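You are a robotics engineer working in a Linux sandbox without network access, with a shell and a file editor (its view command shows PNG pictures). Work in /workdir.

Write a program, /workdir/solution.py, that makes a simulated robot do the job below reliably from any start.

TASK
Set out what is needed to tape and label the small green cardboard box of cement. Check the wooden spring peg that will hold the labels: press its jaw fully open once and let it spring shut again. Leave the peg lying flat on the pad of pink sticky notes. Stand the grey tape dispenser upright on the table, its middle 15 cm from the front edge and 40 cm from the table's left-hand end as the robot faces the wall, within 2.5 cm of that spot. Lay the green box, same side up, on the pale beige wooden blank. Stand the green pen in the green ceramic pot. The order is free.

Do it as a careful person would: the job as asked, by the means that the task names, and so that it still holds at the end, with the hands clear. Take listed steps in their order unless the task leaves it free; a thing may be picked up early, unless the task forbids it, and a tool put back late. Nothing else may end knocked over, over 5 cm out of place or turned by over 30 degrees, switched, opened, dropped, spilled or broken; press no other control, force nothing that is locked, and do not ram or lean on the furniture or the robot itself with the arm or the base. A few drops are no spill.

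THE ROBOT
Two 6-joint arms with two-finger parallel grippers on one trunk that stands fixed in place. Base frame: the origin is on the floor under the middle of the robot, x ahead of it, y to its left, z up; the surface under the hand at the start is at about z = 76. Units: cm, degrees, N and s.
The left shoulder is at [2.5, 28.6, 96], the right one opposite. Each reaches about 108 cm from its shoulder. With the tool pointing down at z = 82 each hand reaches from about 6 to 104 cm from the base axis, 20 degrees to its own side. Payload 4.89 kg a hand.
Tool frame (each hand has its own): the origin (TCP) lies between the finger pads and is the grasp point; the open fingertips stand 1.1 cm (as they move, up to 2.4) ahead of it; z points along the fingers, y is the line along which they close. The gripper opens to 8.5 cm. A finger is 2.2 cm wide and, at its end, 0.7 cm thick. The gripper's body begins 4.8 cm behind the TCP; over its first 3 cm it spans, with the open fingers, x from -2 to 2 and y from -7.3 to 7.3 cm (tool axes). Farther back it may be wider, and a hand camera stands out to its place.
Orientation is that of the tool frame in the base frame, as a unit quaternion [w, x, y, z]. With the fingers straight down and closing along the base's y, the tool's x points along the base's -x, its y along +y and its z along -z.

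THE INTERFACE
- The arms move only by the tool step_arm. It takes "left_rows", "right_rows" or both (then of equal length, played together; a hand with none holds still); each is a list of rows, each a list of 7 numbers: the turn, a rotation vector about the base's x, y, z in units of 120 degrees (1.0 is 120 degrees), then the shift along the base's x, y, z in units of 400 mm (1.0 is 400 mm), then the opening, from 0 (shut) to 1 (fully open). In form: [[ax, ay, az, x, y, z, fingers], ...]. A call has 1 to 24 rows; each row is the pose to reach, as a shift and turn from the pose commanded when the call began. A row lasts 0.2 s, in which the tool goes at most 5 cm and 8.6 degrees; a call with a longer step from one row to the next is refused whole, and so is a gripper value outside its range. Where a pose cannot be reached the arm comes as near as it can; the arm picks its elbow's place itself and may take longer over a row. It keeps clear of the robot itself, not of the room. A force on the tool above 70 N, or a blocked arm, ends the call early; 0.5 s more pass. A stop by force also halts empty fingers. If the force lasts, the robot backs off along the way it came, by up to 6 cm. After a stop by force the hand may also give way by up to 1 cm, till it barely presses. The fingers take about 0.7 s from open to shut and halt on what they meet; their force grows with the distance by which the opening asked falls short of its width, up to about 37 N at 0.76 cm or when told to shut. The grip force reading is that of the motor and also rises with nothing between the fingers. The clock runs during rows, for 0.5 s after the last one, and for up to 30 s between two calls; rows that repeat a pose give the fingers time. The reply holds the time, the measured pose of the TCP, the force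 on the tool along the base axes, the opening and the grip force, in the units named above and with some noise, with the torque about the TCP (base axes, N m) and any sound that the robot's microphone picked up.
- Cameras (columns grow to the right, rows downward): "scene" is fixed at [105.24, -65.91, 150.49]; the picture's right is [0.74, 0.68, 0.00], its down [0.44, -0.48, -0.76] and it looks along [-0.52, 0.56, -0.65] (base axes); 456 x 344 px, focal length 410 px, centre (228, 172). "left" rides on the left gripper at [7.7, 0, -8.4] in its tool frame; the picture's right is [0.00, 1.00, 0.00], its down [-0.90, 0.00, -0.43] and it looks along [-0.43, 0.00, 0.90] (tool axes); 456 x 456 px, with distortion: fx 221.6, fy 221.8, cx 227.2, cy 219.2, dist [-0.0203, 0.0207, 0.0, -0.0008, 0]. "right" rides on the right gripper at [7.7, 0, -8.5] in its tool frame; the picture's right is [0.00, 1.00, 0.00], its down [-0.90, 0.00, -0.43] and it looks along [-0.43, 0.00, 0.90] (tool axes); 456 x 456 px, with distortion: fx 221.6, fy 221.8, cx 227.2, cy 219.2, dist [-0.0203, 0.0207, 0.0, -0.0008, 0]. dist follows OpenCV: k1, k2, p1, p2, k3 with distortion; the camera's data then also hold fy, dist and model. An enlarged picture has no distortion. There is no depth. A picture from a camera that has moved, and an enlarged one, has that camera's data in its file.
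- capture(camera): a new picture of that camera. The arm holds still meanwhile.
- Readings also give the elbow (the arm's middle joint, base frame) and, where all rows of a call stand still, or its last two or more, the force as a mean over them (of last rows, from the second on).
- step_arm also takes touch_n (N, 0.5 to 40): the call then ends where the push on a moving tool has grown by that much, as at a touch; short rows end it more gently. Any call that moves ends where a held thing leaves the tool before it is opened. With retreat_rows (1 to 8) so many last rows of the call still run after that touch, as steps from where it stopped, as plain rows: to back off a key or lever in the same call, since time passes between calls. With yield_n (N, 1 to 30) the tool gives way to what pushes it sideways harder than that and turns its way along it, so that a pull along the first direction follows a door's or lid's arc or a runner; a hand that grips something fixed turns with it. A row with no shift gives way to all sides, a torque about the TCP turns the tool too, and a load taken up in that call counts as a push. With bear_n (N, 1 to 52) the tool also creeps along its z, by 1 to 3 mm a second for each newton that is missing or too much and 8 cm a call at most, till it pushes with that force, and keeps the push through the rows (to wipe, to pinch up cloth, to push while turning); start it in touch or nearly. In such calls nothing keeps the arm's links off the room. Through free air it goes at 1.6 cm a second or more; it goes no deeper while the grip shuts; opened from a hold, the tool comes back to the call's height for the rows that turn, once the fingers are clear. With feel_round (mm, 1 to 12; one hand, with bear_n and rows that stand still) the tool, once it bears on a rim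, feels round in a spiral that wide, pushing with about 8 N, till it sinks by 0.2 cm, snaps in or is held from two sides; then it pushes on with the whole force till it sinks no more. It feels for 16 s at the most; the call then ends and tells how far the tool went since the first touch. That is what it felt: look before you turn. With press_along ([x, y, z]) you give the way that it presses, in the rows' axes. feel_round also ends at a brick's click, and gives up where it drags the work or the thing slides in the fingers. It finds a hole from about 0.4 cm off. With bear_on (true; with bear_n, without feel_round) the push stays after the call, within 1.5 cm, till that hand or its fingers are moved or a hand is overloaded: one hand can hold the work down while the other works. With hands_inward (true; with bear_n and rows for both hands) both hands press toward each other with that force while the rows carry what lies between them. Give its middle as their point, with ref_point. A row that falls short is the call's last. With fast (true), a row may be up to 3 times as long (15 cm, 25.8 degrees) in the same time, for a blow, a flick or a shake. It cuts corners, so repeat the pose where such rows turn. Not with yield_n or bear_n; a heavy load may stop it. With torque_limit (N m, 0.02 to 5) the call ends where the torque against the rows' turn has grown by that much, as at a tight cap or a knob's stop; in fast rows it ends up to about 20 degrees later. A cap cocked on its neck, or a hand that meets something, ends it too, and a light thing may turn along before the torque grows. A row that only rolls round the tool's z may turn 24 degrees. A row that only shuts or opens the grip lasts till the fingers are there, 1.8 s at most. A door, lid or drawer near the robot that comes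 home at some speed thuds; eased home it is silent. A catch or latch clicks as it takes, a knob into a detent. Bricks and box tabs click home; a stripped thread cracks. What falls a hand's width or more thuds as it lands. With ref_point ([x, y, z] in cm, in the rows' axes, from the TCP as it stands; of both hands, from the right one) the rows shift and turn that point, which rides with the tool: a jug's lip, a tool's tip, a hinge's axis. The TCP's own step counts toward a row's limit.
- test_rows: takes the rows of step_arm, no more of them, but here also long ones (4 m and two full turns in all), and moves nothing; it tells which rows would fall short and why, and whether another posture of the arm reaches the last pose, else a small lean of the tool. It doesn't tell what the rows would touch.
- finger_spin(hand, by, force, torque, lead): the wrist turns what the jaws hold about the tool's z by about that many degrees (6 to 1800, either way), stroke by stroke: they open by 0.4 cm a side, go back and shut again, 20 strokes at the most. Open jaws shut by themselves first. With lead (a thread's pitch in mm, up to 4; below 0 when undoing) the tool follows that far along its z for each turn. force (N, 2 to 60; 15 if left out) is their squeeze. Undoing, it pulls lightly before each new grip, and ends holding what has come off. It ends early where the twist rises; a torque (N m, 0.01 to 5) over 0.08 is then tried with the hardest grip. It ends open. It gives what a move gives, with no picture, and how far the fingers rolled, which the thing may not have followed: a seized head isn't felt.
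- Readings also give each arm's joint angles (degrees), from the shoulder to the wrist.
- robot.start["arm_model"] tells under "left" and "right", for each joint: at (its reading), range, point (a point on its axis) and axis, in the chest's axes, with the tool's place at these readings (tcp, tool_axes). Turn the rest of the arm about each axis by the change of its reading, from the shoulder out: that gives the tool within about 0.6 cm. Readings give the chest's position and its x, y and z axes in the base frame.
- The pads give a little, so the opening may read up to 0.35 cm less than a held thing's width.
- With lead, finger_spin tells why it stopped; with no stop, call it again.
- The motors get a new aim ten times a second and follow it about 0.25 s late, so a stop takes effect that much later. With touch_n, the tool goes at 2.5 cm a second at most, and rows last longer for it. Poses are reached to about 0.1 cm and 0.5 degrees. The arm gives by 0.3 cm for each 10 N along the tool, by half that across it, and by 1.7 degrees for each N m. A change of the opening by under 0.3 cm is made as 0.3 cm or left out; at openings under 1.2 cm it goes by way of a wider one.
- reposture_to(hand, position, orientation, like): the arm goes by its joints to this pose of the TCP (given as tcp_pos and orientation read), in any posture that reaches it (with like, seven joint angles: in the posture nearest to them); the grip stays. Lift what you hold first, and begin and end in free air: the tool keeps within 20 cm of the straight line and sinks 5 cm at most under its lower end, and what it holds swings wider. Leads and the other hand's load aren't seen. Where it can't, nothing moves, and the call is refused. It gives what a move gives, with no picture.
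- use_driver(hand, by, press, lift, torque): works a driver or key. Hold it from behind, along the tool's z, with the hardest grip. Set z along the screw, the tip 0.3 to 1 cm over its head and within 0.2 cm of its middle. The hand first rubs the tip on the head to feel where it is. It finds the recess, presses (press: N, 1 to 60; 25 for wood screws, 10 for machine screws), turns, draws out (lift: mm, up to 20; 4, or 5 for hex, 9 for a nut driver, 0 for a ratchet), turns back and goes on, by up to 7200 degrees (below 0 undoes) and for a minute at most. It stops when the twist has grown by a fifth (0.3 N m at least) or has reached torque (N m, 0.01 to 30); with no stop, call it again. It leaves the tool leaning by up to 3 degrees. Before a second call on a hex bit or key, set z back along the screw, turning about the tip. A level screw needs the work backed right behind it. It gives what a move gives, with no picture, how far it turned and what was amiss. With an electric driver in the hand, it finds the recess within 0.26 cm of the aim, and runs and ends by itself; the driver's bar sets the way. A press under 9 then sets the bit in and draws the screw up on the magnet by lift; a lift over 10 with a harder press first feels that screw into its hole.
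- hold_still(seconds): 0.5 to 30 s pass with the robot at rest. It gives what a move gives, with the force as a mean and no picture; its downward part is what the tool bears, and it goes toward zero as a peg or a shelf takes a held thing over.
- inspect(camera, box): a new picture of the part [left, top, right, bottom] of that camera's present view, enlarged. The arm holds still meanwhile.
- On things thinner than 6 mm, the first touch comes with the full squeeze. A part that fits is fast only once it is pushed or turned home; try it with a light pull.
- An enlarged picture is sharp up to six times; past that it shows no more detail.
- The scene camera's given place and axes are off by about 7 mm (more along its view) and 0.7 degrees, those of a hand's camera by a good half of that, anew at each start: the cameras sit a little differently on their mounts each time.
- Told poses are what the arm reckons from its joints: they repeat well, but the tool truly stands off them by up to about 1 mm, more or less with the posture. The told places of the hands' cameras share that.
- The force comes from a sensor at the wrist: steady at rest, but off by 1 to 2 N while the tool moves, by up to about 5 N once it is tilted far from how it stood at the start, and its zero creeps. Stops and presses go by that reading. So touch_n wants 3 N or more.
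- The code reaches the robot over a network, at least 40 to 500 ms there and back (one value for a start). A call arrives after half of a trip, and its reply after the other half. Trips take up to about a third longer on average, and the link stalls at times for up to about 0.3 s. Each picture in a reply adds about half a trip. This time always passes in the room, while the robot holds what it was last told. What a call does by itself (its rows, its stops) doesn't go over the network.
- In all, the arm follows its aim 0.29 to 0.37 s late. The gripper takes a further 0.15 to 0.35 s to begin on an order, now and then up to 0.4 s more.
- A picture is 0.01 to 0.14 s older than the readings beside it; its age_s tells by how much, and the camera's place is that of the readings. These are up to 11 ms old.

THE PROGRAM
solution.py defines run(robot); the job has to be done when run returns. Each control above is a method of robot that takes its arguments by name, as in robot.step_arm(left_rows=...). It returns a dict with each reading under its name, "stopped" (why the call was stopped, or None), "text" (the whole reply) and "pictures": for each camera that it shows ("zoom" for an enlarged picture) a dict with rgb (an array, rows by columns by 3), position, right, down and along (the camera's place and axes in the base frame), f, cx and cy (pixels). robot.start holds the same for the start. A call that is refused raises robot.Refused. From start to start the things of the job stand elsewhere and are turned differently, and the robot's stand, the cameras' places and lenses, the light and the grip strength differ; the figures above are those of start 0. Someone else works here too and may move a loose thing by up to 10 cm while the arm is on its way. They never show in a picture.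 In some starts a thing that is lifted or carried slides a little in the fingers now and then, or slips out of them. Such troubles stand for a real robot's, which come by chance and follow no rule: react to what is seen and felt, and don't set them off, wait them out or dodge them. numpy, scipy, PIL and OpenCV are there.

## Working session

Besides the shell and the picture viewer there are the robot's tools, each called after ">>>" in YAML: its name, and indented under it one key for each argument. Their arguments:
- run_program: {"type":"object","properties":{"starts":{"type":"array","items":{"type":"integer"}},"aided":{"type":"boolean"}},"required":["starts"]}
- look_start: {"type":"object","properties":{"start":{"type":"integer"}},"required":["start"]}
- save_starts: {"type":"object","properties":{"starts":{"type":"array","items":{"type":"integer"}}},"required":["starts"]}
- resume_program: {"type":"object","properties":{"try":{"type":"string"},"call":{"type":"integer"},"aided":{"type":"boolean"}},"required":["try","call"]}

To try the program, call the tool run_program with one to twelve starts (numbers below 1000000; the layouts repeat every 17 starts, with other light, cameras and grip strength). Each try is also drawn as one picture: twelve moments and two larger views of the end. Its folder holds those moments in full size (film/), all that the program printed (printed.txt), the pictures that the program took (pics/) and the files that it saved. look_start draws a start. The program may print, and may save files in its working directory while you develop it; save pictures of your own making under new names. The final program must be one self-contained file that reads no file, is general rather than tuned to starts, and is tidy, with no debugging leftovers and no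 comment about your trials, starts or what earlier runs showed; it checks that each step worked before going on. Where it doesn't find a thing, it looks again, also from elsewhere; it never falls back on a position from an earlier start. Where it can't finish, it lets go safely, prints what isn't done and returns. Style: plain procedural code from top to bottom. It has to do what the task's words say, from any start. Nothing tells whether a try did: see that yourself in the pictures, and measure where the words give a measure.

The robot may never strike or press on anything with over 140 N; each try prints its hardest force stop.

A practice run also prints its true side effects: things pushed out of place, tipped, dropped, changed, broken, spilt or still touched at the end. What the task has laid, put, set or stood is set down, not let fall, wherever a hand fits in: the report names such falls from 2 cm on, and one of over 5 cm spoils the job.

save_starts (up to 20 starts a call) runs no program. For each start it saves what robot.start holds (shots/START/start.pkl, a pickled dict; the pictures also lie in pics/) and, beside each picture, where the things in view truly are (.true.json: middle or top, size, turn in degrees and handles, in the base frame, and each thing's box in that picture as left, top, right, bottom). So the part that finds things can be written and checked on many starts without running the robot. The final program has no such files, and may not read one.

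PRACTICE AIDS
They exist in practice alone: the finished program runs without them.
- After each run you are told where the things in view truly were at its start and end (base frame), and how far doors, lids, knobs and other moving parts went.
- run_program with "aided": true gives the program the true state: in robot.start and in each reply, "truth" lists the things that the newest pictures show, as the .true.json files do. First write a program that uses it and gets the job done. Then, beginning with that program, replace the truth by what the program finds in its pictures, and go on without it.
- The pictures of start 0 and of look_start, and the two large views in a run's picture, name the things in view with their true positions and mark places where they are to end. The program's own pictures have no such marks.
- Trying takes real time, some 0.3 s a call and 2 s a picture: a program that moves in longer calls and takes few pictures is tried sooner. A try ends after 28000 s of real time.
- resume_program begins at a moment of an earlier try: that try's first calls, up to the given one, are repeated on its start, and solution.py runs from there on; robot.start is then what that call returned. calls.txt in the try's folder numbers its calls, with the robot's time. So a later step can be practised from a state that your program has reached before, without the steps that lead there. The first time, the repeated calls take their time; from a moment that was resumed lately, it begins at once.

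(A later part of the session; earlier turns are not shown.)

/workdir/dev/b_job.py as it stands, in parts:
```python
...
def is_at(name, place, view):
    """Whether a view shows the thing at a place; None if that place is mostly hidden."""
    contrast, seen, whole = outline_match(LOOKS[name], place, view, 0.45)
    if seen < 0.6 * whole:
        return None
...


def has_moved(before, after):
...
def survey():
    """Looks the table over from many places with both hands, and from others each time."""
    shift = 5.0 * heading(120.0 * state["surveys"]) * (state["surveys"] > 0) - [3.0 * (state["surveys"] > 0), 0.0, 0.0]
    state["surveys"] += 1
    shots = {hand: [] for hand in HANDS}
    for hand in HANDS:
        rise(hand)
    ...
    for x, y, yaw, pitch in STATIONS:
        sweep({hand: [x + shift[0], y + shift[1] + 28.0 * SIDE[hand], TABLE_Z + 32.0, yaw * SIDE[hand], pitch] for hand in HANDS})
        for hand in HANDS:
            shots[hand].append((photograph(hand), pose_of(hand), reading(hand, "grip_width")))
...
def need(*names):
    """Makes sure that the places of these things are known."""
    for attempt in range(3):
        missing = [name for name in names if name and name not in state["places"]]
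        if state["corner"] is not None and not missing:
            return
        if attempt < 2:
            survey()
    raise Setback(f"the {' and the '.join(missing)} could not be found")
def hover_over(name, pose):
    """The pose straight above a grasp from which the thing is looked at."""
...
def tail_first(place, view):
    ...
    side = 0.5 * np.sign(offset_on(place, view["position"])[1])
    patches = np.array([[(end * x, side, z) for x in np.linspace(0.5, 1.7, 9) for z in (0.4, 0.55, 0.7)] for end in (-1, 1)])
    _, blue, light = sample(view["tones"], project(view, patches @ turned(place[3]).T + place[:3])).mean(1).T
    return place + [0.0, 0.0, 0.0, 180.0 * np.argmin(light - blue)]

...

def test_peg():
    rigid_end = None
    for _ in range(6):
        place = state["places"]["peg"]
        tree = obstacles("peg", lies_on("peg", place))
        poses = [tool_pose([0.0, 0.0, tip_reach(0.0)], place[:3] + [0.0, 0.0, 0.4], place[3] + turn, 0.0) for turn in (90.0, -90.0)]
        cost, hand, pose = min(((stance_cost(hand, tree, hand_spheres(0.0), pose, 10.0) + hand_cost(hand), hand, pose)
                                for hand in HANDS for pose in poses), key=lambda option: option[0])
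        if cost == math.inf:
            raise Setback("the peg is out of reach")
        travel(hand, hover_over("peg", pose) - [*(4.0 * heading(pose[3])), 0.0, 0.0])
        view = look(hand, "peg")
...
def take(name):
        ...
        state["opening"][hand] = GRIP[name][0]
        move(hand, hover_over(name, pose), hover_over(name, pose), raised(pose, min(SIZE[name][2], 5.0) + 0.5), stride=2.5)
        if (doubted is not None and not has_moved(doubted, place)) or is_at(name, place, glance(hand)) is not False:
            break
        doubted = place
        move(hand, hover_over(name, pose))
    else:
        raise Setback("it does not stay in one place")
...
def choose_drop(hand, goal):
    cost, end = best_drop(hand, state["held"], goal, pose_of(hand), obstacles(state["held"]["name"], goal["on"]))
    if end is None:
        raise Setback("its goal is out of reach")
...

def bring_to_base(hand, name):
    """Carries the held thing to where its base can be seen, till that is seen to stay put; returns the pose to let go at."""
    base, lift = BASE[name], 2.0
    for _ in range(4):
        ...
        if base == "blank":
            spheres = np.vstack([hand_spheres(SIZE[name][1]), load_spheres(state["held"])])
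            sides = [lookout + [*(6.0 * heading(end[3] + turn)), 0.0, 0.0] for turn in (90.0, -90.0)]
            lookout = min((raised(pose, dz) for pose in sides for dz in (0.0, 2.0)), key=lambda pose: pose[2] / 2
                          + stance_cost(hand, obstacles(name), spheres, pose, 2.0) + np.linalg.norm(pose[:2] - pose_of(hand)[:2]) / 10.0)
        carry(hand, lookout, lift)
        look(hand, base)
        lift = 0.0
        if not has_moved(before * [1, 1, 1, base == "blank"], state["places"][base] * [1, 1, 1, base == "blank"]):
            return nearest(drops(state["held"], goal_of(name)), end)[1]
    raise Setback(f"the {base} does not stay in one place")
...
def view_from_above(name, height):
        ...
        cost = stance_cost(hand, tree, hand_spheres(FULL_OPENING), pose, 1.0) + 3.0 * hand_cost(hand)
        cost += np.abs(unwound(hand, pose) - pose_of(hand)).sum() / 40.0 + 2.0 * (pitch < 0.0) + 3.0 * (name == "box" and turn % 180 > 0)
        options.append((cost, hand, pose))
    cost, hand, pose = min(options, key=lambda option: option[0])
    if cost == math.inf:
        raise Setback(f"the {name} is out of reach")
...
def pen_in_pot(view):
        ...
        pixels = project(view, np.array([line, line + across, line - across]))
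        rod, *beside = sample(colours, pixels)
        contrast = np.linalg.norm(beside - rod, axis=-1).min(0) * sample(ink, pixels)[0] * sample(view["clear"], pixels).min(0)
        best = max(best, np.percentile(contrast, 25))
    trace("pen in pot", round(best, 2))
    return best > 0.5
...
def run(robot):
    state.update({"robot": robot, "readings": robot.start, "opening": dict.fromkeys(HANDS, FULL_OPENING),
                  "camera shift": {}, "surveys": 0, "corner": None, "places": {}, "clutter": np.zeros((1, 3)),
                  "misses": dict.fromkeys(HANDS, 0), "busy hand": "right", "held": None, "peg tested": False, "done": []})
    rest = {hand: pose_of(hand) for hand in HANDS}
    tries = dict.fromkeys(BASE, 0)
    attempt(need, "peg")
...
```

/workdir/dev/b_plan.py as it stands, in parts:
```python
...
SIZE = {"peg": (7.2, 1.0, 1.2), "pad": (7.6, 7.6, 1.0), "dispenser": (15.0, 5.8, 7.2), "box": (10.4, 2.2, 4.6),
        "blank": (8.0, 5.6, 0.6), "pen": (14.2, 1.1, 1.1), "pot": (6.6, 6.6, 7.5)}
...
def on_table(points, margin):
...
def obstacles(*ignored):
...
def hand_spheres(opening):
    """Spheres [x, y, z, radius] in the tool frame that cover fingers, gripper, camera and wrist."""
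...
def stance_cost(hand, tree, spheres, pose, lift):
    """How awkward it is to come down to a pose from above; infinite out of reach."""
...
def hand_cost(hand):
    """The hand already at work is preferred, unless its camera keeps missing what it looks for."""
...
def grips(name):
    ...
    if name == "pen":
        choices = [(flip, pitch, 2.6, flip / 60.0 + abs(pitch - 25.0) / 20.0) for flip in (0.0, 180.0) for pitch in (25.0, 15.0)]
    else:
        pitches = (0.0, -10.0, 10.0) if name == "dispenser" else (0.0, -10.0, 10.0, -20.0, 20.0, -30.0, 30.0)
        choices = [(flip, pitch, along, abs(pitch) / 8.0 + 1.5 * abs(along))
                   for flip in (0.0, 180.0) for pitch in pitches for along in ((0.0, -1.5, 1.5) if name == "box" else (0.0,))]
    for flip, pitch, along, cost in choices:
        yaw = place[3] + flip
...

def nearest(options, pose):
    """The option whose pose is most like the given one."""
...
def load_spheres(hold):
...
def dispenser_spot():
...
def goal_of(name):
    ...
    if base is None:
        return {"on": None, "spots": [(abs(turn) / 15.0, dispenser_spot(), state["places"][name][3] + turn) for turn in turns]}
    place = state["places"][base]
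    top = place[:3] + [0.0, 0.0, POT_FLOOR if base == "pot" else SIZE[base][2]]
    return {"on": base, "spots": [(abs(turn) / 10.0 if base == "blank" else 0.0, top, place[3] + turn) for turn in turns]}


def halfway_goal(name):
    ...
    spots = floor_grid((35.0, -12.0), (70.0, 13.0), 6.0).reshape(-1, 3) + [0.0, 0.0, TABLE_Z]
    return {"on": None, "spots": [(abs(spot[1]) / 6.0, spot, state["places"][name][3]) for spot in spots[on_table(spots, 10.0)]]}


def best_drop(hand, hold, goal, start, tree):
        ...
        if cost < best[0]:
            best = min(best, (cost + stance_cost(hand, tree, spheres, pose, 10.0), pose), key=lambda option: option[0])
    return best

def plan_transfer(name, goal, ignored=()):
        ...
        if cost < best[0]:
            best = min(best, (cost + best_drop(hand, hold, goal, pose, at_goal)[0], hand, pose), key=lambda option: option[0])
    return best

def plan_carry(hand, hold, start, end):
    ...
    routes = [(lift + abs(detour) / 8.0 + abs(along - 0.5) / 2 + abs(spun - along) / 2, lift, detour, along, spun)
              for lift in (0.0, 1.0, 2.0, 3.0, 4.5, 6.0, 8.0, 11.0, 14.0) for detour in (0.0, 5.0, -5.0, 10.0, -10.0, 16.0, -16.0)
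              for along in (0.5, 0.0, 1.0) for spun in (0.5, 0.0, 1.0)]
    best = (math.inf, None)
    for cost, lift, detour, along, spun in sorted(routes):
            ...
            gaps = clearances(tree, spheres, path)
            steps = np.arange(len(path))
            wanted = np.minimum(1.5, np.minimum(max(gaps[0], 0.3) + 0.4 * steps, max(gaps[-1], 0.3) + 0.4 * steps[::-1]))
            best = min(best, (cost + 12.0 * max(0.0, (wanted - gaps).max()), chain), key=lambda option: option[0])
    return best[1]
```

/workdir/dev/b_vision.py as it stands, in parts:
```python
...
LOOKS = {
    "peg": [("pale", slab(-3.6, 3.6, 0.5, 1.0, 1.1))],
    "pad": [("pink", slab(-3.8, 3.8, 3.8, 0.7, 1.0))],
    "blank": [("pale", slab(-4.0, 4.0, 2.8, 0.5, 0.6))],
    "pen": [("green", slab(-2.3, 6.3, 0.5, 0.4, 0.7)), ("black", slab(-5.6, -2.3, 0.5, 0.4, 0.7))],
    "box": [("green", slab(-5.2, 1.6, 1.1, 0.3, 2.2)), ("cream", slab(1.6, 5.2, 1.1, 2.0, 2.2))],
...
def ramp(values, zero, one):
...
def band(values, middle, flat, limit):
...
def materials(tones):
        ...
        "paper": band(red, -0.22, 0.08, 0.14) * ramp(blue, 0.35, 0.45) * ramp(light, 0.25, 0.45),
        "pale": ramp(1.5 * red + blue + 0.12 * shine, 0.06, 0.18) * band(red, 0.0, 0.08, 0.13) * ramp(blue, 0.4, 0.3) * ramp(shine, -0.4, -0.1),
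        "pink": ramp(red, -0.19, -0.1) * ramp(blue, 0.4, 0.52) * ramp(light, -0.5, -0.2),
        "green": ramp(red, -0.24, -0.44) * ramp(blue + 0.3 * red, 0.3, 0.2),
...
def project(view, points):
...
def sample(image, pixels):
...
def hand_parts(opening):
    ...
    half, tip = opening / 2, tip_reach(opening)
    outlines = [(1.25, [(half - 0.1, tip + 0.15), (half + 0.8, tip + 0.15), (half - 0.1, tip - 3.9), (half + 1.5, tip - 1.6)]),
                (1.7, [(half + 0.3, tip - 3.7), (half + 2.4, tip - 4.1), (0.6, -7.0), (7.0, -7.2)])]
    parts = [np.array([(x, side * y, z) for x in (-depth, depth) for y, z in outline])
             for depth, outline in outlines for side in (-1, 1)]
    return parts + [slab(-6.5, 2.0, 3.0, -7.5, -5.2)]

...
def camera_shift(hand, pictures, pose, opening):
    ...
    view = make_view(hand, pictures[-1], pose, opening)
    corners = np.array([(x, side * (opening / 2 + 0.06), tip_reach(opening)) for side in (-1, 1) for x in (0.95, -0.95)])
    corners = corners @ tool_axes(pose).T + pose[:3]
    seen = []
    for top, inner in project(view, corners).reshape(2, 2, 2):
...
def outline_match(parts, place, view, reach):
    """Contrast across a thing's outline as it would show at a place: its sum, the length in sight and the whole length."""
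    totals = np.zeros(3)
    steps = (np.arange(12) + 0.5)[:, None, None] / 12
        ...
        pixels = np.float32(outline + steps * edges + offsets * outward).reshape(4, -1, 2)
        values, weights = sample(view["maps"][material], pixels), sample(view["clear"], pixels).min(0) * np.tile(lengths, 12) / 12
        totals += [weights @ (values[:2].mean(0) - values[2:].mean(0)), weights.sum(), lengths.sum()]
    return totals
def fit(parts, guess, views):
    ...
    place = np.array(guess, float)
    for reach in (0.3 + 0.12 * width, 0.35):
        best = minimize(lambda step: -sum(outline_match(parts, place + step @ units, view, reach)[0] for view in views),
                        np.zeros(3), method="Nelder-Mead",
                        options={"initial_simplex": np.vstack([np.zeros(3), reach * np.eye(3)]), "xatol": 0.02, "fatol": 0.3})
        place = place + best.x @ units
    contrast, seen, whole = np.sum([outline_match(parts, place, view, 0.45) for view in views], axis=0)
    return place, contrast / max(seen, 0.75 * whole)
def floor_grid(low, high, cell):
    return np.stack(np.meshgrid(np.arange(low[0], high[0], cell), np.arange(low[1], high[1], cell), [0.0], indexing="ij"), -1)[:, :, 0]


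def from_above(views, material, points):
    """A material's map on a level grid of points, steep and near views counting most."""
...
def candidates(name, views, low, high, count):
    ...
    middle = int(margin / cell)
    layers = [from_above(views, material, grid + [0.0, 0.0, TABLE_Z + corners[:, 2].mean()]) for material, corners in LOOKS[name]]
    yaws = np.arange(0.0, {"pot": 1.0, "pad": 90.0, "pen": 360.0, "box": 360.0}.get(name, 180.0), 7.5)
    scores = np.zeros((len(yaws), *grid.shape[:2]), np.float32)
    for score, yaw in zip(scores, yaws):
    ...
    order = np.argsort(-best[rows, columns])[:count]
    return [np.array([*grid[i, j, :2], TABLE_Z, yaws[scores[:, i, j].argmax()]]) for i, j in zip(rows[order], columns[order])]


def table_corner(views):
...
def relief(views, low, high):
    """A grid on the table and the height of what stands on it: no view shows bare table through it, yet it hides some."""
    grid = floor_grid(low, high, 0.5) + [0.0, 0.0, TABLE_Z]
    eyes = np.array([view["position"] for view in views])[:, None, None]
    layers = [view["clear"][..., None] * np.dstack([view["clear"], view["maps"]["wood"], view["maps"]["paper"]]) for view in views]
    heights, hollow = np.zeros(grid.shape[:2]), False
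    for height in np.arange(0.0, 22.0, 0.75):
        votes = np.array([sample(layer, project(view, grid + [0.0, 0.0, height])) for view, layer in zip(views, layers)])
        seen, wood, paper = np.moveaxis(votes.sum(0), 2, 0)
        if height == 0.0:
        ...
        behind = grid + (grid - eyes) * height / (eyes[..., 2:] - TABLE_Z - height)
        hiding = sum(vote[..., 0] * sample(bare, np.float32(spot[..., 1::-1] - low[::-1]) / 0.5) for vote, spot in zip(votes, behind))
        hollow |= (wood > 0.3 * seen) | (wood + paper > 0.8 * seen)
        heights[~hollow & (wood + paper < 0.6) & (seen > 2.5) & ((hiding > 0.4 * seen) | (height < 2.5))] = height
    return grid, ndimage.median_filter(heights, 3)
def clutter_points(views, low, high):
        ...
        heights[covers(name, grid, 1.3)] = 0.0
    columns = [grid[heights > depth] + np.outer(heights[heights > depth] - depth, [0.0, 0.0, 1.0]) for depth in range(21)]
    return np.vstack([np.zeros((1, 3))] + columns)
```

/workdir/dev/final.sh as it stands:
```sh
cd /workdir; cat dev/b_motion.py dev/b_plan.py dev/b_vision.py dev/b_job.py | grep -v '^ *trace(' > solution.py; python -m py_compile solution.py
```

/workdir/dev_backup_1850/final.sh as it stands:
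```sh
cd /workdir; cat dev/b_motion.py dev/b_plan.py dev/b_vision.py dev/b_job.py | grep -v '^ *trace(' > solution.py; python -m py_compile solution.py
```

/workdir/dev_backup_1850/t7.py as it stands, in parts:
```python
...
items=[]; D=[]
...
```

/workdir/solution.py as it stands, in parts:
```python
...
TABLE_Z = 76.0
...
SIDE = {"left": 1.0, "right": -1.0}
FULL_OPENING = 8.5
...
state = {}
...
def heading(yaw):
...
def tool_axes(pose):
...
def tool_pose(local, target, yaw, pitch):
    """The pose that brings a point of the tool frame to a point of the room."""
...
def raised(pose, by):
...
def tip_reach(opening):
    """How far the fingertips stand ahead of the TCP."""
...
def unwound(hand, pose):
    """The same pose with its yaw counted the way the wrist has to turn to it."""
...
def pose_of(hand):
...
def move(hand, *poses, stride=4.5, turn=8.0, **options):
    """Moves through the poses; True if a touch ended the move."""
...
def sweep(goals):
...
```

```bash
cd /workdir && python - <<'EOF'
def sub(path, old, new, count=1):
    s = open(path).read()
    assert s.count(old) == 1, (path, old, s.count(old))
    open(path, 'w').write(s.replace(old, new, count))
P, V, J = 'dev/b_plan.py', 'dev/b_vision.py', 'dev/b_job.py'

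sub(P, '''        choices = [(flip, pitch, 2.6, flip / 60.0 + abs(pitch - 25.0) / 20.0) for flip in (0.0, 180.0) for pitch in (25.0, 15.0)]
''', '''        choices = [(flip, pitch, 2.6, flip / 60.0 + abs(pitch - 25.0) / 20.0)
                   for flip in (0.0, 180.0) for pitch in (25.0, 15.0)]
''')
sub(P, '''        choices = [(flip, pitch, along, abs(pitch) / 8.0 + 1.5 * abs(along))
                   for flip in (0.0, 180.0) for pitch in pitches for along in ((0.0, -1.5, 1.5) if name == "box" else (0.0,))]
''', '''        shifts = (0.0, -1.5, 1.5) if name == "box" else (0.0,)
        choices = [(flip, pitch, along, abs(pitch) / 8.0 + 1.5 * abs(along))
                   for flip in (0.0, 180.0) for pitch in pitches for along in shifts]
''')
sub(P, '''        return {"on": None, "spots": [(abs(turn) / 15.0, dispenser_spot(), state["places"][name][3] + turn) for turn in turns]}
''', '''        yaw = state["places"][name][3]
        return {"on": None, "spots": [(abs(turn) / 15.0, dispenser_spot(), yaw + turn) for turn in turns]}
''')
sub(P, '''    return {"on": base, "spots": [(abs(turn) / 10.0 if base == "blank" else 0.0, top, place[3] + turn) for turn in turns]}
''', '''    spots = [(abs(turn) / 10.0 if base == "blank" else 0.0, top, place[3] + turn) for turn in turns]
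    return {"on": base, "spots": spots}
''')
sub(P, '''    return {"on": None, "spots": [(abs(spot[1]) / 6.0, spot, state["places"][name][3]) for spot in spots[on_table(spots, 10.0)]]}
''', '''    yaw = state["places"][name][3]
    return {"on": None, "spots": [(abs(spot[1]) / 6.0, spot, yaw) for spot in spots[on_table(spots, 10.0)]]}
''')
sub(P, '''def nearest(options, pose):''', '''def cheapest(options):
    """Of options that begin with their cost, the first that costs least."""
    return min(options, key=lambda option: option[0])


def nearest(options, pose):''')
sub(P, '''            best = min(best, (cost + stance_cost(hand, tree, spheres, pose, 10.0), pose), key=lambda option: option[0])
''', '''            best = cheapest([best, (cost + stance_cost(hand, tree, spheres, pose, 10.0), pose)])
''')
sub(P, '''            best = min(best, (cost + best_drop(hand, hold, goal, pose, at_goal)[0], hand, pose), key=lambda option: option[0])
''', '''            best = cheapest([best, (cost + best_drop(hand, hold, goal, pose, at_goal)[0], hand, pose)])
''')
sub(P, '''              for lift in (0.0, 1.0, 2.0, 3.0, 4.5, 6.0, 8.0, 11.0, 14.0) for detour in (0.0, 5.0, -5.0, 10.0, -10.0, 16.0, -16.0)
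''', '''              for lift in (0.0, 1.0, 2.0, 3.0, 4.5, 6.0, 8.0, 11.0, 14.0)
              for detour in (0.0, 5.0, -5.0, 10.0, -10.0, 16.0, -16.0)
''')
sub(P, '''            steps = np.arange(len(path))
            wanted = np.minimum(1.5, np.minimum(max(gaps[0], 0.3) + 0.4 * steps, max(gaps[-1], 0.3) + 0.4 * steps[::-1]))
            best = min(best, (cost + 12.0 * max(0.0, (wanted - gaps).max()), chain), key=lambda option: option[0])
''', '''            growth = 0.4 * np.arange(len(path))
            wanted = np.minimum(1.5, np.minimum(max(gaps[0], 0.3) + growth, max(gaps[-1], 0.3) + growth[::-1]))
            best = cheapest([best, (cost + 12.0 * max(0.0, (wanted - gaps).max()), chain)])
''')

sub(V, '''        "pale": ramp(1.5 * red + blue + 0.12 * shine, 0.06, 0.18) * band(red, 0.0, 0.08, 0.13) * ramp(blue, 0.4, 0.3) * ramp(shine, -0.4, -0.1),
''', '''        "pale": (ramp(1.5 * red + blue + 0.12 * shine, 0.06, 0.18) * band(red, 0.0, 0.08, 0.13)
                 * ramp(blue, 0.4, 0.3) * ramp(shine, -0.4, -0.1)),
''')
sub(V, '''    outlines = [(1.25, [(half - 0.1, tip + 0.15), (half + 0.8, tip + 0.15), (half - 0.1, tip - 3.9), (half + 1.5, tip - 1.6)]),
                (1.7, [(half + 0.3, tip - 3.7), (half + 2.4, tip - 4.1), (0.6, -7.0), (7.0, -7.2)])]
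    parts = [np.array([(x, side * y, z) for x in (-depth, depth) for y, z in outline])
             for depth, outline in outlines for side in (-1, 1)]
''', '''    finger = [(half - 0.1, tip + 0.15), (half + 0.8, tip + 0.15), (half - 0.1, tip - 3.9), (half + 1.5, tip - 1.6)]
    linkage = [(half + 0.3, tip - 3.7), (half + 2.4, tip - 4.1), (0.6, -7.0), (7.0, -7.2)]
    parts = [np.array([(x, side * y, z) for x in (-depth, depth) for y, z in outline])
             for depth, outline in ((1.25, finger), (1.7, linkage)) for side in (-1, 1)]
''')
sub(V, '''    corners = np.array([(x, side * (opening / 2 + 0.06), tip_reach(opening)) for side in (-1, 1) for x in (0.95, -0.95)])
    corners = corners @ tool_axes(pose).T + pose[:3]
''', '''    tips = np.array([(x, side * (opening / 2 + 0.06), tip_reach(opening)) for side in (-1, 1) for x in (0.95, -0.95)])
    corners = tips @ tool_axes(pose).T + pose[:3]
''')
sub(V, '''    """Contrast across a thing's outline as it would show at a place: its sum, the length in sight and the whole length."""
''', '''    """Contrast across a thing's outline as it would show at a place: its sum, the length in sight, the whole length."""
''')
sub(V, '''        values, weights = sample(view["maps"][material], pixels), sample(view["clear"], pixels).min(0) * np.tile(lengths, 12) / 12
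''', '''        values = sample(view["maps"][material], pixels)
        weights = sample(view["clear"], pixels).min(0) * np.tile(lengths, 12) / 12
''')
sub(V, '''    for reach in (0.3 + 0.12 * width, 0.35):
        best = minimize(lambda step: -sum(outline_match(parts, place + step @ units, view, reach)[0] for view in views),
                        np.zeros(3), method="Nelder-Mead",
                        options={"initial_simplex": np.vstack([np.zeros(3), reach * np.eye(3)]), "xatol": 0.02, "fatol": 0.3})
''', '''    for reach in (0.3 + 0.12 * width, 0.35):
        simplex = np.vstack([np.zeros(3), reach * np.eye(3)])
        best = minimize(lambda step: -sum(outline_match(parts, place + step @ units, view, reach)[0] for view in views),
                        np.zeros(3), method="Nelder-Mead",
                        options={"initial_simplex": simplex, "xatol": 0.02, "fatol": 0.3})
''')
sub(V, '''    return np.stack(np.meshgrid(np.arange(low[0], high[0], cell), np.arange(low[1], high[1], cell), [0.0], indexing="ij"), -1)[:, :, 0]
''', '''    x, y = np.meshgrid(np.arange(low[0], high[0], cell), np.arange(low[1], high[1], cell), indexing="ij")
    return np.dstack([x, y, np.zeros_like(x)])
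''')
sub(V, '''    layers = [from_above(views, material, grid + [0.0, 0.0, TABLE_Z + corners[:, 2].mean()]) for material, corners in LOOKS[name]]
''', '''    layers = [from_above(views, material, grid + [0.0, 0.0, TABLE_Z + corners[:, 2].mean()])
              for material, corners in LOOKS[name]]
''')
sub(V, '''    return [np.array([*grid[i, j, :2], TABLE_Z, yaws[scores[:, i, j].argmax()]]) for i, j in zip(rows[order], columns[order])]
''', '''    return [np.array([*grid[i, j, :2], TABLE_Z, yaws[scores[:, i, j].argmax()]])
            for i, j in zip(rows[order], columns[order])]
''')
sub(V, '''    """A grid on the table and the height of what stands on it: no view shows bare table through it, yet it hides some."""
''', '''    """A grid on the table and the height of what stands there: it hides bare table, and none shows through it."""
''')
sub(V, '''    layers = [view["clear"][..., None] * np.dstack([view["clear"], view["maps"]["wood"], view["maps"]["paper"]]) for view in views]
''', '''    layers = [view["clear"][..., None] * np.dstack([view["clear"], view["maps"]["wood"], view["maps"]["paper"]])
              for view in views]
''')
sub(V, '''        votes = np.array([sample(layer, project(view, grid + [0.0, 0.0, height])) for view, layer in zip(views, layers)])
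''', '''        level = grid + [0.0, 0.0, height]
        votes = np.array([sample(layer, project(view, level)) for view, layer in zip(views, layers)])
''')
sub(V, '''        hiding = sum(vote[..., 0] * sample(bare, np.float32(spot[..., 1::-1] - low[::-1]) / 0.5) for vote, spot in zip(votes, behind))
''', '''        hiding = sum(vote[..., 0] * sample(bare, np.float32(spot[..., 1::-1] - low[::-1]) / 0.5)
                     for vote, spot in zip(votes, behind))
''')
sub(V, '''    columns = [grid[heights > depth] + np.outer(heights[heights > depth] - depth, [0.0, 0.0, 1.0]) for depth in range(21)]
''', '''    columns = [grid[heights > depth] + np.outer(heights[heights > depth] - depth, [0.0, 0.0, 1.0])
               for depth in range(21)]
''')

sub(J, '''    shift = 5.0 * heading(120.0 * state["surveys"]) * (state["surveys"] > 0) - [3.0 * (state["surveys"] > 0), 0.0, 0.0]
''', '''    dx, dy, _ = (5.0 * heading(120.0 * state["surveys"]) - [3.0, 0.0, 0.0]) * (state["surveys"] > 0)
''')
sub(J, '''        sweep({hand: [x + shift[0], y + shift[1] + 28.0 * SIDE[hand], TABLE_Z + 32.0, yaw * SIDE[hand], pitch] for hand in HANDS})
''', '''        sweep({hand: [x + dx, y + dy + 28.0 * SIDE[hand], TABLE_Z + 32.0, yaw * SIDE[hand], pitch] for hand in HANDS})
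''')
sub(J, '''    patches = np.array([[(end * x, side, z) for x in np.linspace(0.5, 1.7, 9) for z in (0.4, 0.55, 0.7)] for end in (-1, 1)])
''', '''    patches = np.array([[(end * x, side, z) for x in np.linspace(0.5, 1.7, 9) for z in (0.4, 0.55, 0.7)]
                        for end in (-1, 1)])
''')
sub(J, '''        poses = [tool_pose([0.0, 0.0, tip_reach(0.0)], place[:3] + [0.0, 0.0, 0.4], place[3] + turn, 0.0) for turn in (90.0, -90.0)]
        cost, hand, pose = min(((stance_cost(hand, tree, hand_spheres(0.0), pose, 10.0) + hand_cost(hand), hand, pose)
                                for hand in HANDS for pose in poses), key=lambda option: option[0])
''', '''        poses = [tool_pose([0.0, 0.0, tip_reach(0.0)], place[:3] + [0.0, 0.0, 0.4], place[3] + turn, 0.0)
                 for turn in (90.0, -90.0)]
        options = [(stance_cost(hand, tree, hand_spheres(0.0), pose, 10.0) + hand_cost(hand), hand, pose)
                   for hand in HANDS for pose in poses]
        cost, hand, pose = cheapest(options)
''')
sub(J, '''def test_peg():
''', '''def test_peg():
    """Presses the peg's jaw open once, trying the other end if the first one does not give."""
''')
sub(J, '''        move(hand, hover_over(name, pose), hover_over(name, pose), raised(pose, min(SIZE[name][2], 5.0) + 0.5), stride=2.5)
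''', '''        hover = hover_over(name, pose)
        move(hand, hover, hover, raised(pose, min(SIZE[name][2], 5.0) + 0.5), stride=2.5)
''')
sub(J, '''        doubted = place
        move(hand, hover_over(name, pose))
''', '''        doubted = place
        move(hand, hover)
''')
sub(J, '''    """Carries the held thing to where its base can be seen, till that is seen to stay put; returns the pose to let go at."""
''', '''    """Carries the held thing into sight of its base till that stays put; returns the pose at which to let go."""
''')
sub(J, '''            spheres = np.vstack([hand_spheres(SIZE[name][1]), load_spheres(state["held"])])
            sides = [lookout + [*(6.0 * heading(end[3] + turn)), 0.0, 0.0] for turn in (90.0, -90.0)]
            lookout = min((raised(pose, dz) for pose in sides for dz in (0.0, 2.0)), key=lambda pose: pose[2] / 2
                          + stance_cost(hand, obstacles(name), spheres, pose, 2.0) + np.linalg.norm(pose[:2] - pose_of(hand)[:2]) / 10.0)
''', '''            lookout = beside(hand, lookout)
''')
sub(J, '''def bring_to_base(hand, name):''', '''def beside(hand, pose):
    """A pose to one side of another, from which the camera sees past the load what lies under that one."""
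    name = state["held"]["name"]
    tree, spheres = obstacles(name), np.vstack([hand_spheres(SIZE[name][1]), load_spheres(state["held"])])
    sides = [raised(pose + [*(6.0 * heading(pose[3] + turn)), 0.0, 0.0], dz)
             for turn in (90.0, -90.0) for dz in (0.0, 2.0)]
    return min(sides, key=lambda side: side[2] / 2 + stance_cost(hand, tree, spheres, side, 2.0)
               + np.linalg.norm(side[:2] - pose_of(hand)[:2]) / 10.0)


def bring_to_base(hand, name):''')
sub(J, '''        if not has_moved(before * [1, 1, 1, base == "blank"], state["places"][base] * [1, 1, 1, base == "blank"]):
''', '''        counted = np.array([1.0, 1.0, 1.0, base == "blank"])
        if not has_moved(before * counted, state["places"][base] * counted):
''')
sub(J, '''        cost += np.abs(unwound(hand, pose) - pose_of(hand)).sum() / 40.0 + 2.0 * (pitch < 0.0) + 3.0 * (name == "box" and turn % 180 > 0)
        options.append((cost, hand, pose))
    cost, hand, pose = min(options, key=lambda option: option[0])
''', '''        cost += np.abs(unwound(hand, pose) - pose_of(hand)).sum() / 40.0
        options.append((cost + 2.0 * (pitch < 0.0) + 3.0 * (name == "box" and turn % 180 > 0), hand, pose))
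    cost, hand, pose = cheapest(options)
''')
sub(J, '''        rod, *beside = sample(colours, pixels)
        contrast = np.linalg.norm(beside - rod, axis=-1).min(0) * sample(ink, pixels)[0] * sample(view["clear"], pixels).min(0)
        best = max(best, np.percentile(contrast, 25))
''', '''        rod, *flanks = sample(colours, pixels)
        contrast = np.linalg.norm(flanks - rod, axis=-1).min(0) * sample(ink, pixels)[0]
        best = max(best, np.percentile(contrast * sample(view["clear"], pixels).min(0), 25))
''')
sub(J, '''    state.update({"robot": robot, "readings": robot.start, "opening": dict.fromkeys(HANDS, FULL_OPENING),
                  "camera shift": {}, "surveys": 0, "corner": None, "places": {}, "clutter": np.zeros((1, 3)),
                  "misses": dict.fromkeys(HANDS, 0), "busy hand": "right", "held": None, "peg tested": False, "done": []})
''', '''    state.update({"robot": robot, "readings": robot.start, "opening": dict.fromkeys(HANDS, FULL_OPENING),
                  "camera shift": {}, "misses": dict.fromkeys(HANDS, 0), "busy hand": "right", "held": None,
                  "surveys": 0, "corner": None, "places": {}, "clutter": np.zeros((1, 3)),
                  "peg tested": False, "done": []})
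''')
sub(J, '''    cost, end = best_drop(hand, state["held"], goal, pose_of(hand), obstacles(state["held"]["name"], goal["on"]))
''', '''    _, end = best_drop(hand, state["held"], goal, pose_of(hand), obstacles(state["held"]["name"], goal["on"]))
''')
sub(J, '''    contrast, seen, whole = outline_match(LOOKS[name], place, view, 0.45)
    if seen < 0.6 * whole:''', '''    _, seen, whole = outline_match(LOOKS[name], place, view, 0.45)
    if seen < 0.6 * whole:''')
EOF
sh dev/final.sh; awk 'length > 120 {print FILENAME":"FNR": "$0}' solution.py
python - <<'EOF'
import ast, builtins, collections
src = open('/workdir/solution.py').read()
tree = ast.parse(src)
top = set()
for n in tree.body:
    if isinstance(n, (ast.FunctionDef, ast.ClassDef)): top.add(n.name)
    elif isinstance(n, ast.Assign): top |= {t.id for t in n.targets}
    elif isinstance(n, (ast.Import, ast.ImportFrom)): top |= {a.asname or a.name for a in n.names}
loads = collections.Counter(n.id for n in ast.walk(tree) if isinstance(n, ast.Name) and isinstance(n.ctx, ast.Load))
print('unused top', [t for t in top if not loads[t]])
for f in tree.body:
    if isinstance(f, ast.FunctionDef):
        st = {n.id for n in ast.walk(f) if isinstance(n, ast.Name) and isinstance(n.ctx, ast.Store)} | {a.arg for n in ast.walk(f) if isinstance(n, ast.arguments) for a in n.args + ([n.vararg] if n.vararg else []) + ([n.kwarg] if n.kwarg else [])}
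        st |= {n.name for n in ast.walk(f) if isinstance(n, ast.FunctionDef) and n is not f} | {n.name for n in ast.walk(f) if isinstance(n, ast.ExceptHandler) and n.name}
        ld = {n.id for n in ast.walk(f) if isinstance(n, ast.Name) and isinstance(n.ctx, ast.Load)}
        un = st - ld - {'_'}
        ud = ld - st - top - set(dir(builtins))
        sh = st & top
        if un or ud or sh: print(f.name, 'unused', un, 'undefined', ud, 'shadow', sh)
names = collections.Counter(n.name for n in tree.body if isinstance(n, ast.FunctionDef))
print([k for k, v in names.items() if v > 1])
EOF
```

```text
unused top ['run']
move unused set() undefined {'stride', 'turn'} shadow set()
candidates unused {'score'} undefined set() shadow set()
need unused set() undefined set() shadow {'attempt'}
[]
```

```bash
cd /workdir && python - <<'EOF'
p='dev/b_job.py'
s=open(p).read()
s=s.replace('''    for attempt in range(3):
        missing''','''    for surveys in range(3):
        missing''').replace('''        if attempt < 2:
            survey()''','''        if surveys < 2:
            survey()''')
open(p,'w').write(s)
EOF
sh dev/final.sh; wc -l solution.py; md5sum solution.py
```

```text
1124 solution.py
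5c8b93d3d0716d159af96e143d7e6919  solution.py
```

>>> run_program:
  starts: [103,104,105,106]

```text
start 103: the program ran to its end; ended at 168 s after 120 calls; force stops 0; side effects: none; picture: runs/014_start103/film.png
truly, at the start (base frame, cm): peg jaw middle [48.8, -17.4, 76.9], turned to -0.0 degrees (shut 0.0, open 14.0); sticky notes middle [36.2, -4.8, 76.5], turned 57.0 degrees; tape dispenser middle [47.2, -1.2, 79.6], turned -90.0 degrees; table front top [43.0, -20.0, 76.0], turned -90.0 degrees; pen middle [54.3, 3.5, 76.5], turned -100.0 degrees; stick pot middle [61.8, 6.5, 79.7], turned -174.0 degrees; cement box middle [77.0, -7.2, 78.3], turned 7.0 degrees; wood blank middle [61.3, 36.3, 76.3], turned -14.0 degrees; wood blank middle [60.0, 26.0, 76.3], turned -94.0 degrees; sponge middle [70.0, 17.0, 77.6]; cement box flap middle [71.8, -7.9, 77.2], turned to -0.0 degrees (shut 0.0, open 150.0); crystal cluster middle [72.4, -14.0, 76.5], turned -90.0 degrees; spoon brooch middle [72.7, -21.8, 77.0], turned -90.0 degrees; paper sheet middle [73.0, -20.2, 76.0], its own corners [[59.1, -2.5, 76.0], [59.1, -38.0, 76.0], [87.0, -38.0, 76.0], [87.0, -2.5, 76.0]], 100% lying open; glue brush middle [78.5, 23.0, 76.5], turned -82.0 degrees; polishing cloth middle [66.0, 49.0, 76.1], its own corners [[58.2, 55.3, 76.1], [59.6, 41.5, 76.1], [73.4, 43.1, 76.1], [71.8, 56.8, 76.1]], 96% lying open
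truly, at the end (base frame, cm): peg jaw middle [36.9, -4.4, 77.9], turned to -0.0 degrees (shut 0.0, open 14.0); spring peg middle [36.4, -4.8, 77.3], turned 41.0 degrees; sticky notes middle [36.2, -4.8, 76.5], turned 57.0 degrees; tape dispenser middle [44.9, 20.1, 79.6], turned -90.0 degrees; table front top [43.0, -20.0, 76.0], turned -90.0 degrees; pen middle [61.6, 5.3, 82.4], turned -97.0 degrees; stick pot middle [61.8, 6.6, 79.7], turned -173.0 degrees; cement box middle [61.2, 36.7, 78.9], turned -14.0 degrees; wood blank middle [61.3, 36.3, 76.3], turned -14.0 degrees; wood blank middle [60.0, 26.0, 76.3], turned -94.0 degrees; sponge middle [70.0, 17.0, 77.6]; crystal cluster middle [72.4, -14.0, 76.5], turned -90.0 degrees; spoon brooch middle [72.7, -21.8, 77.0], turned -90.0 degrees; paper sheet middle [73.0, -20.2, 76.0], its own corners [[59.1, -2.5, 76.0], [59.1, -38.0, 76.0], [87.0, -38.0, 76.0], [87.0, -2.5, 76.0]], 100% lying open; glue brush middle [78.5, 23.0, 76.5], turned -82.0 degrees; polishing cloth middle [66.0, 49.0, 76.1], its own corners [[58.2, 55.3, 76.1], [59.6, 41.5, 76.1], [73.4, 43.1, 76.1], [71.8, 56.8, 76.1]], 96% lying open
truly, parts that move: peg jaw turns from 0 (shut) to 14 (open) degrees: -0 at the start, -0 to 14 on the way, -0 at the end; cement box flap turns from 0 (shut) to 150 (open) degrees: -0 at the start, -0 to -0 on the way, -0 at the end; dial turns from 0 (shut) to 355 (open) degrees: 0 at the start, 0 to 0 on the way, 0 at the end

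start 104: the program ran to its end; ended at 194 s after 134 calls; force stops 0; side effects: none; picture: runs/014_start104/film.png
truly, at the start (base frame, cm): peg jaw middle [64.5, -29.8, 76.9], turned to -0.0 degrees (shut 0.0, open 14.0); spring peg middle [63.9, -30.1, 76.3], turned 25.0 degrees; sticky notes middle [50.5, -14.3, 76.5], turned -128.0 degrees; tape dispenser middle [55.9, 10.8, 79.6], turned -90.0 degrees; table front top [53.0, -5.0, 76.0], turned -90.0 degrees; pen middle [62.0, 22.0, 76.5], turned -90.0 degrees; stick pot middle [81.7, 17.8, 79.7], turned -175.0 degrees; cement box middle [85.6, 8.6, 78.3], turned 23.0 degrees; wood blank middle [81.3, 41.8, 76.3], turned 1.0 degrees; spoon brooch middle [82.7, -6.8, 77.0], turned -90.0 degrees
truly, at the end (base frame, cm): peg jaw middle [51.4, -14.2, 77.9], turned to -0.0 degrees (shut 0.0, open 14.0); spring peg middle [50.8, -14.4, 77.3], turned 21.0 degrees; sticky notes middle [50.5, -14.3, 76.5], turned -128.0 degrees; tape dispenser middle [55.4, 34.9, 79.6], turned -92.0 degrees; table front top [53.0, -5.0, 76.0], turned -90.0 degrees; pen middle [81.8, 16.6, 82.4], turned -88.0 degrees; stick pot middle [81.7, 17.9, 79.7], turned -176.0 degrees; cement box middle [81.3, 42.0, 78.9], turned 0.0 degrees; wood blank middle [81.3, 41.8, 76.3], turned 1.0 degrees; spoon brooch middle [82.7, -6.8, 77.0], turned -90.0 degrees
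truly, parts that move: peg jaw turns from 0 (shut) to 14 (open) degrees: -0 at the start, -0 to 14 on the way, -0 at the end; cement box flap turns from 0 (shut) to 150 (open) degrees: -0 at the start, -0 to -0 on the way, -0 at the end
dispenser: the fingers met something on the way down

start 105: the program ran to its end; ended at 218 s after 131 calls; force stops 0; side effects: none; picture: runs/014_start105/film.png
truly, at the start (base frame, cm): peg jaw middle [68.8, -5.6, 76.9], turned to -0.0 degrees (shut 0.0, open 14.0); sticky notes middle [50.8, -38.2, 76.5], turned 167.0 degrees; tape dispenser middle [56.8, 7.3, 79.6], turned -90.0 degrees; table front top [58.0, -10.0, 76.0], turned -90.0 degrees; pen middle [62.4, 18.2, 76.5], turned 168.0 degrees; stick pot middle [76.2, 14.0, 79.7], turned -99.0 degrees; cement box middle [87.3, 5.3, 78.3], turned -107.0 degrees; wood blank middle [75.0, 25.0, 76.3], turned -87.0 degrees; wood blank middle [75.0, 36.0, 76.3], turned -94.0 degrees; sponge middle [85.0, 27.0, 77.6]; polishing cloth middle [81.0, 59.0, 76.1], its own corners [[73.2, 65.3, 76.1], [74.6, 51.5, 76.1], [88.4, 53.1, 76.1], [86.8, 66.8, 76.1]], 96% lying open; glue brush middle [93.5, 33.0, 76.5], turned -82.0 degrees; spoon brooch middle [87.7, -11.8, 77.0], turned -90.0 degrees; epoxy resin bottle cap middle [98.1, -19.8, 87.1], turned -88.0 degrees; paper sheet middle [88.0, -10.2, 76.0], its own corners [[74.1, 7.5, 76.0], [74.1, -28.0, 76.0], [102.0, -28.0, 76.0], [102.0, 7.5, 76.0]], 100% lying open; crystal cluster middle [87.4, -4.0, 76.5], turned -90.0 degrees
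truly, at the end (base frame, cm): peg jaw middle [51.3, -37.6, 77.9], turned to -0.0 degrees (shut 0.0, open 14.0); spring peg middle [50.9, -38.1, 77.3], turned 47.0 degrees; sticky notes middle [50.8, -38.2, 76.5], turned 167.0 degrees; tape dispenser middle [60.1, 30.1, 79.6], turned -93.0 degrees; table front top [58.0, -10.0, 76.0], turned -90.0 degrees; pen middle [77.6, 14.0, 82.2], turned -178.0 degrees; stick pot middle [76.2, 14.0, 79.7], turned -98.0 degrees; cement box middle [75.2, 25.0, 78.9], turned -86.0 degrees; wood blank middle [75.0, 25.0, 76.3], turned -87.0 degrees; cement box flap middle [74.8, 30.3, 77.7], turned to -0.0 degrees (shut 0.0, open 150.0); wood blank middle [75.0, 36.0, 76.3], turned -94.0 degrees; sponge middle [85.0, 27.0, 77.6]; glue brush middle [93.5, 33.0, 76.5], turned -82.0 degrees; spoon brooch middle [87.7, -11.8, 77.0], turned -90.0 degrees; epoxy resin bottle cap middle [98.1, -19.8, 87.1], turned -88.0 degrees; paper sheet middle [88.0, -10.2, 76.0], its own corners [[74.1, 7.5, 76.0], [74.1, -28.0, 76.0], [102.0, -28.0, 76.0], [102.0, 7.5, 76.0]], 100% lying open
truly, parts that move: peg jaw turns from 0 (shut) to 14 (open) degrees: -0 at the start, -0 to 14 on the way, -0 at the end; cement box flap turns from 0 (shut) to 150 (open) degrees: -0 at the start, -0 to -0 on the way, -0 at the end

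start 106: the program ran to its end; ended at 166 s after 121 calls; force stops 0; side effects: none; picture: runs/014_start106/film.png
truly, at the start (base frame, cm): peg jaw middle [64.0, -38.2, 76.9], turned to -0.0 degrees (shut 0.0, open 14.0); spring peg middle [63.9, -37.6, 76.3], turned -82.0 degrees; sticky notes middle [47.7, -30.9, 76.5], turned -153.0 degrees; tape dispenser middle [54.3, -11.5, 79.6], turned -90.0 degrees; table front top [53.0, -20.0, 76.0], turned -90.0 degrees; pen middle [59.3, 4.2, 76.5], turned -92.0 degrees; stick pot middle [68.0, 2.9, 79.7], turned 87.0 degrees; cement box middle [87.2, -2.8, 78.3], turned -56.0 degrees; wood blank middle [70.0, 15.0, 76.3], turned -87.0 degrees; wood blank middle [70.0, 26.0, 76.3], turned -94.0 degrees; sponge middle [80.0, 17.0, 77.6]; epoxy resin bottle cap middle [93.1, -29.8, 87.1], turned -88.0 degrees; glue brush middle [88.5, 23.0, 76.5], turned -82.0 degrees; brooch base middle [70.0, -50.5, 76.1], turned -90.0 degrees; spoon brooch middle [82.7, -21.8, 77.0], turned -90.0 degrees; cabochon middle [80.1, -51.2, 76.8], turned -162.0 degrees
truly, at the end (base frame, cm): peg jaw middle [48.1, -31.6, 77.9], turned to -0.0 degrees (shut 0.0, open 14.0); spring peg middle [47.9, -30.9, 77.3], turned -77.0 degrees; sticky notes middle [47.7, -30.9, 76.5], turned -153.0 degrees; tape dispenser middle [54.9, 19.9, 79.6], turned -105.0 degrees; table front top [53.0, -20.0, 76.0], turned -90.0 degrees; pen middle [68.0, 4.3, 82.3], turned -103.0 degrees; stick pot middle [68.0, 2.9, 79.7], turned 87.0 degrees; cement box middle [70.0, 15.2, 78.9], turned -87.0 degrees; wood blank middle [70.0, 15.0, 76.3], turned -87.0 degrees; cement box flap middle [69.7, 20.5, 77.7], turned to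 -0.0 degrees (shut 0.0, open 150.0); wood blank middle [70.0, 26.0, 76.3], turned -94.0 degrees; sponge middle [80.0, 17.0, 77.6]; epoxy resin bottle cap middle [93.1, -29.8, 87.1], turned -88.0 degrees; glue brush middle [88.5, 23.0, 76.5], turned -82.0 degrees; brooch base middle [70.0, -50.5, 76.1], turned -90.0 degrees; spoon brooch middle [82.7, -21.8, 77.0], turned -90.0 degrees
truly, parts that move: peg jaw turns from 0 (shut) to 14 (open) degrees: -0 at the start, -0 to 14 on the way, -0 at the end; cement box flap turns from 0 (shut) to 150 (open) degrees: -0 at the start, -0 to -0 on the way, -0 at the end
```

View /workdir/runs/014_start104/film.png

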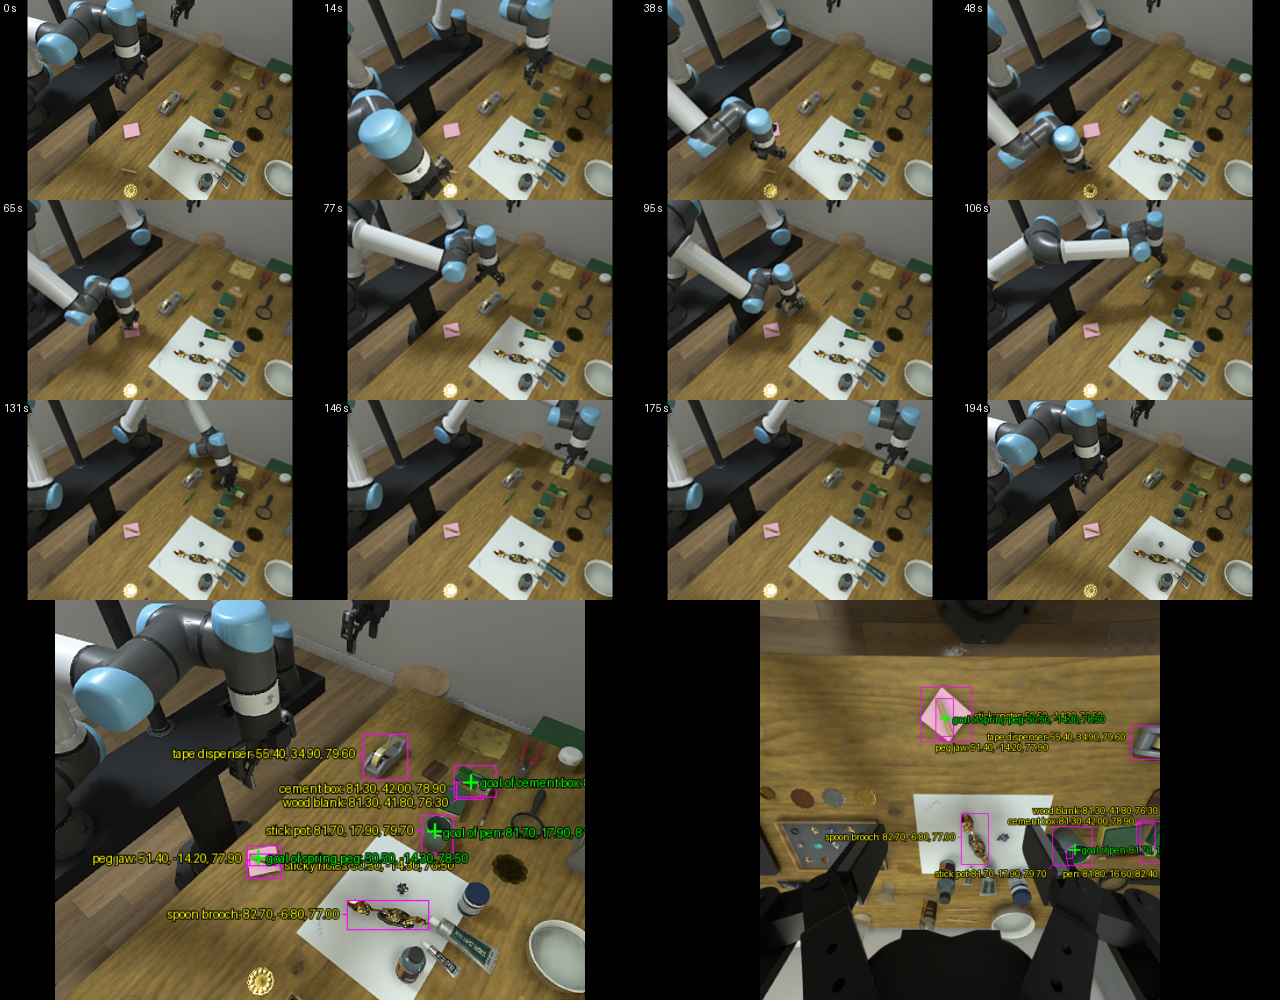

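```bash
cd /workdir/runs/014_start104 && ls . pics | head -120; cut -c1-170 calls.txt | sed -n 45,100p
```

```text
.:
calls.txt
film
film.png
pics
printed.txt
solution.py

pics:
000_left.json
000_left.png
000_right.json
000_right.png
000_scene.json
000_scene.png
002_left.json
002_left.png
003_right.json
003_right.png
005_left.json
005_left.png
006_right.json
006_right.png
009_left.json
009_left.png
010_right.json
010_right.png
012_left.json
012_left.png
013_right.json
013_right.png
015_left.json
015_left.png
016_right.json
016_right.png
019_left.json
019_left.png
020_right.json
020_right.png
022_left.json
022_left.png
023_right.json
023_right.png
026_left.json
026_left.png
027_right.json
027_right.png
029_left.json
029_left.png
030_right.json
030_right.png
037_right.json
037_right.png
052_right.json
052_right.png
054_right.json
054_right.png
059_right.json
059_right.png
068_right.json
068_right.png
073_right.json
073_right.png
075_right.json
075_right.png
081_right.json
081_right.png
086_right.json
086_right.png
088_right.json
088_right.png
099_right.json
099_right.png
106_left.json
106_left.png
109_left.json
109_left.png
114_left.json
114_left.png
123_left.json
123_left.png
128_left.json
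128_left.png
130_left.json
130_left.png
135_left.json
135_left.png
144_left.json
144_left.png
148_left.json
148_left.png
152_left.json
152_left.png
157_left.json
157_left.png
45 58.2 s step_arm
46 58.3 s capture
47 59.8 s step_arm
48 61.4 s step_arm
49 63.9 s step_arm
50 64.0 s capture
51 65.4 s step_arm
52 67.6 s step_arm
53 69.1 s step_arm
54 70.4 s step_arm
55 71.4 s step_arm
56 73.1 s step_arm
57 73.2 s capture
58 75.0 s step_arm
59 76.8 s step_arm
60 77.9 s step_arm
61 78.0 s capture
62 79.9 s step_arm
63 80.0 s capture
64 82.1 s step_arm
65 83.0 s step_arm
66 84.5 s step_arm
67 85.7 s step_arm
68 85.7 s capture
69 87.3 s step_arm
70 88.4 s step_arm
71 89.5 s step_arm
72 89.6 s capture
73 91.5 s step_arm
74 91.6 s capture
75 94.9 s step_arm
76 97.0 s step_arm
77 100.4 s step_arm
78 102.6 s step_arm
79 104.2 s step_arm
80 105.9 s step_arm
81 107.0 s step_arm
82 107.1 s capture
83 109.0 s step_arm
84 111.7 s step_arm
85 112.8 s step_arm
86 115.5 s step_arm
87 116.6 s step_arm
88 116.7 s capture
89 118.4 s step_arm
90 118.5 s capture
91 121.5 s step_arm
92 123.6 s step_arm
93 130.8 s step_arm
94 130.9 s capture
95 132.8 s step_arm
96 137.2 s step_arm
97 138.5 s step_arm
98 140.0 s step_arm
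99 141.4 s step_arm
100 143.1 s step_arm
```

```bash
cd /workdir/runs/014_start104/pics && python -c "
from PIL import Image
import json
n=['073','075','081','086','088']
im=Image.new('RGB',(456*3,456*2))
for i,k in enumerate(n):
    im.paste(Image.open(k+'_right.png'),(456*(i%3),456*(i//3)))
    print(k,json.load(open(k+'_right.json')).get('position'))
im.save('/tmp/m104.png')
"
```

```text
073 [56.05, 1.97, 97.13]
075 [55.74, 1.33, 91.89]
081 [55.88, 1.22, 97.12]
086 [49.28, -5.23, 97.1]
088 [49.35, -5.37, 91.82]
```

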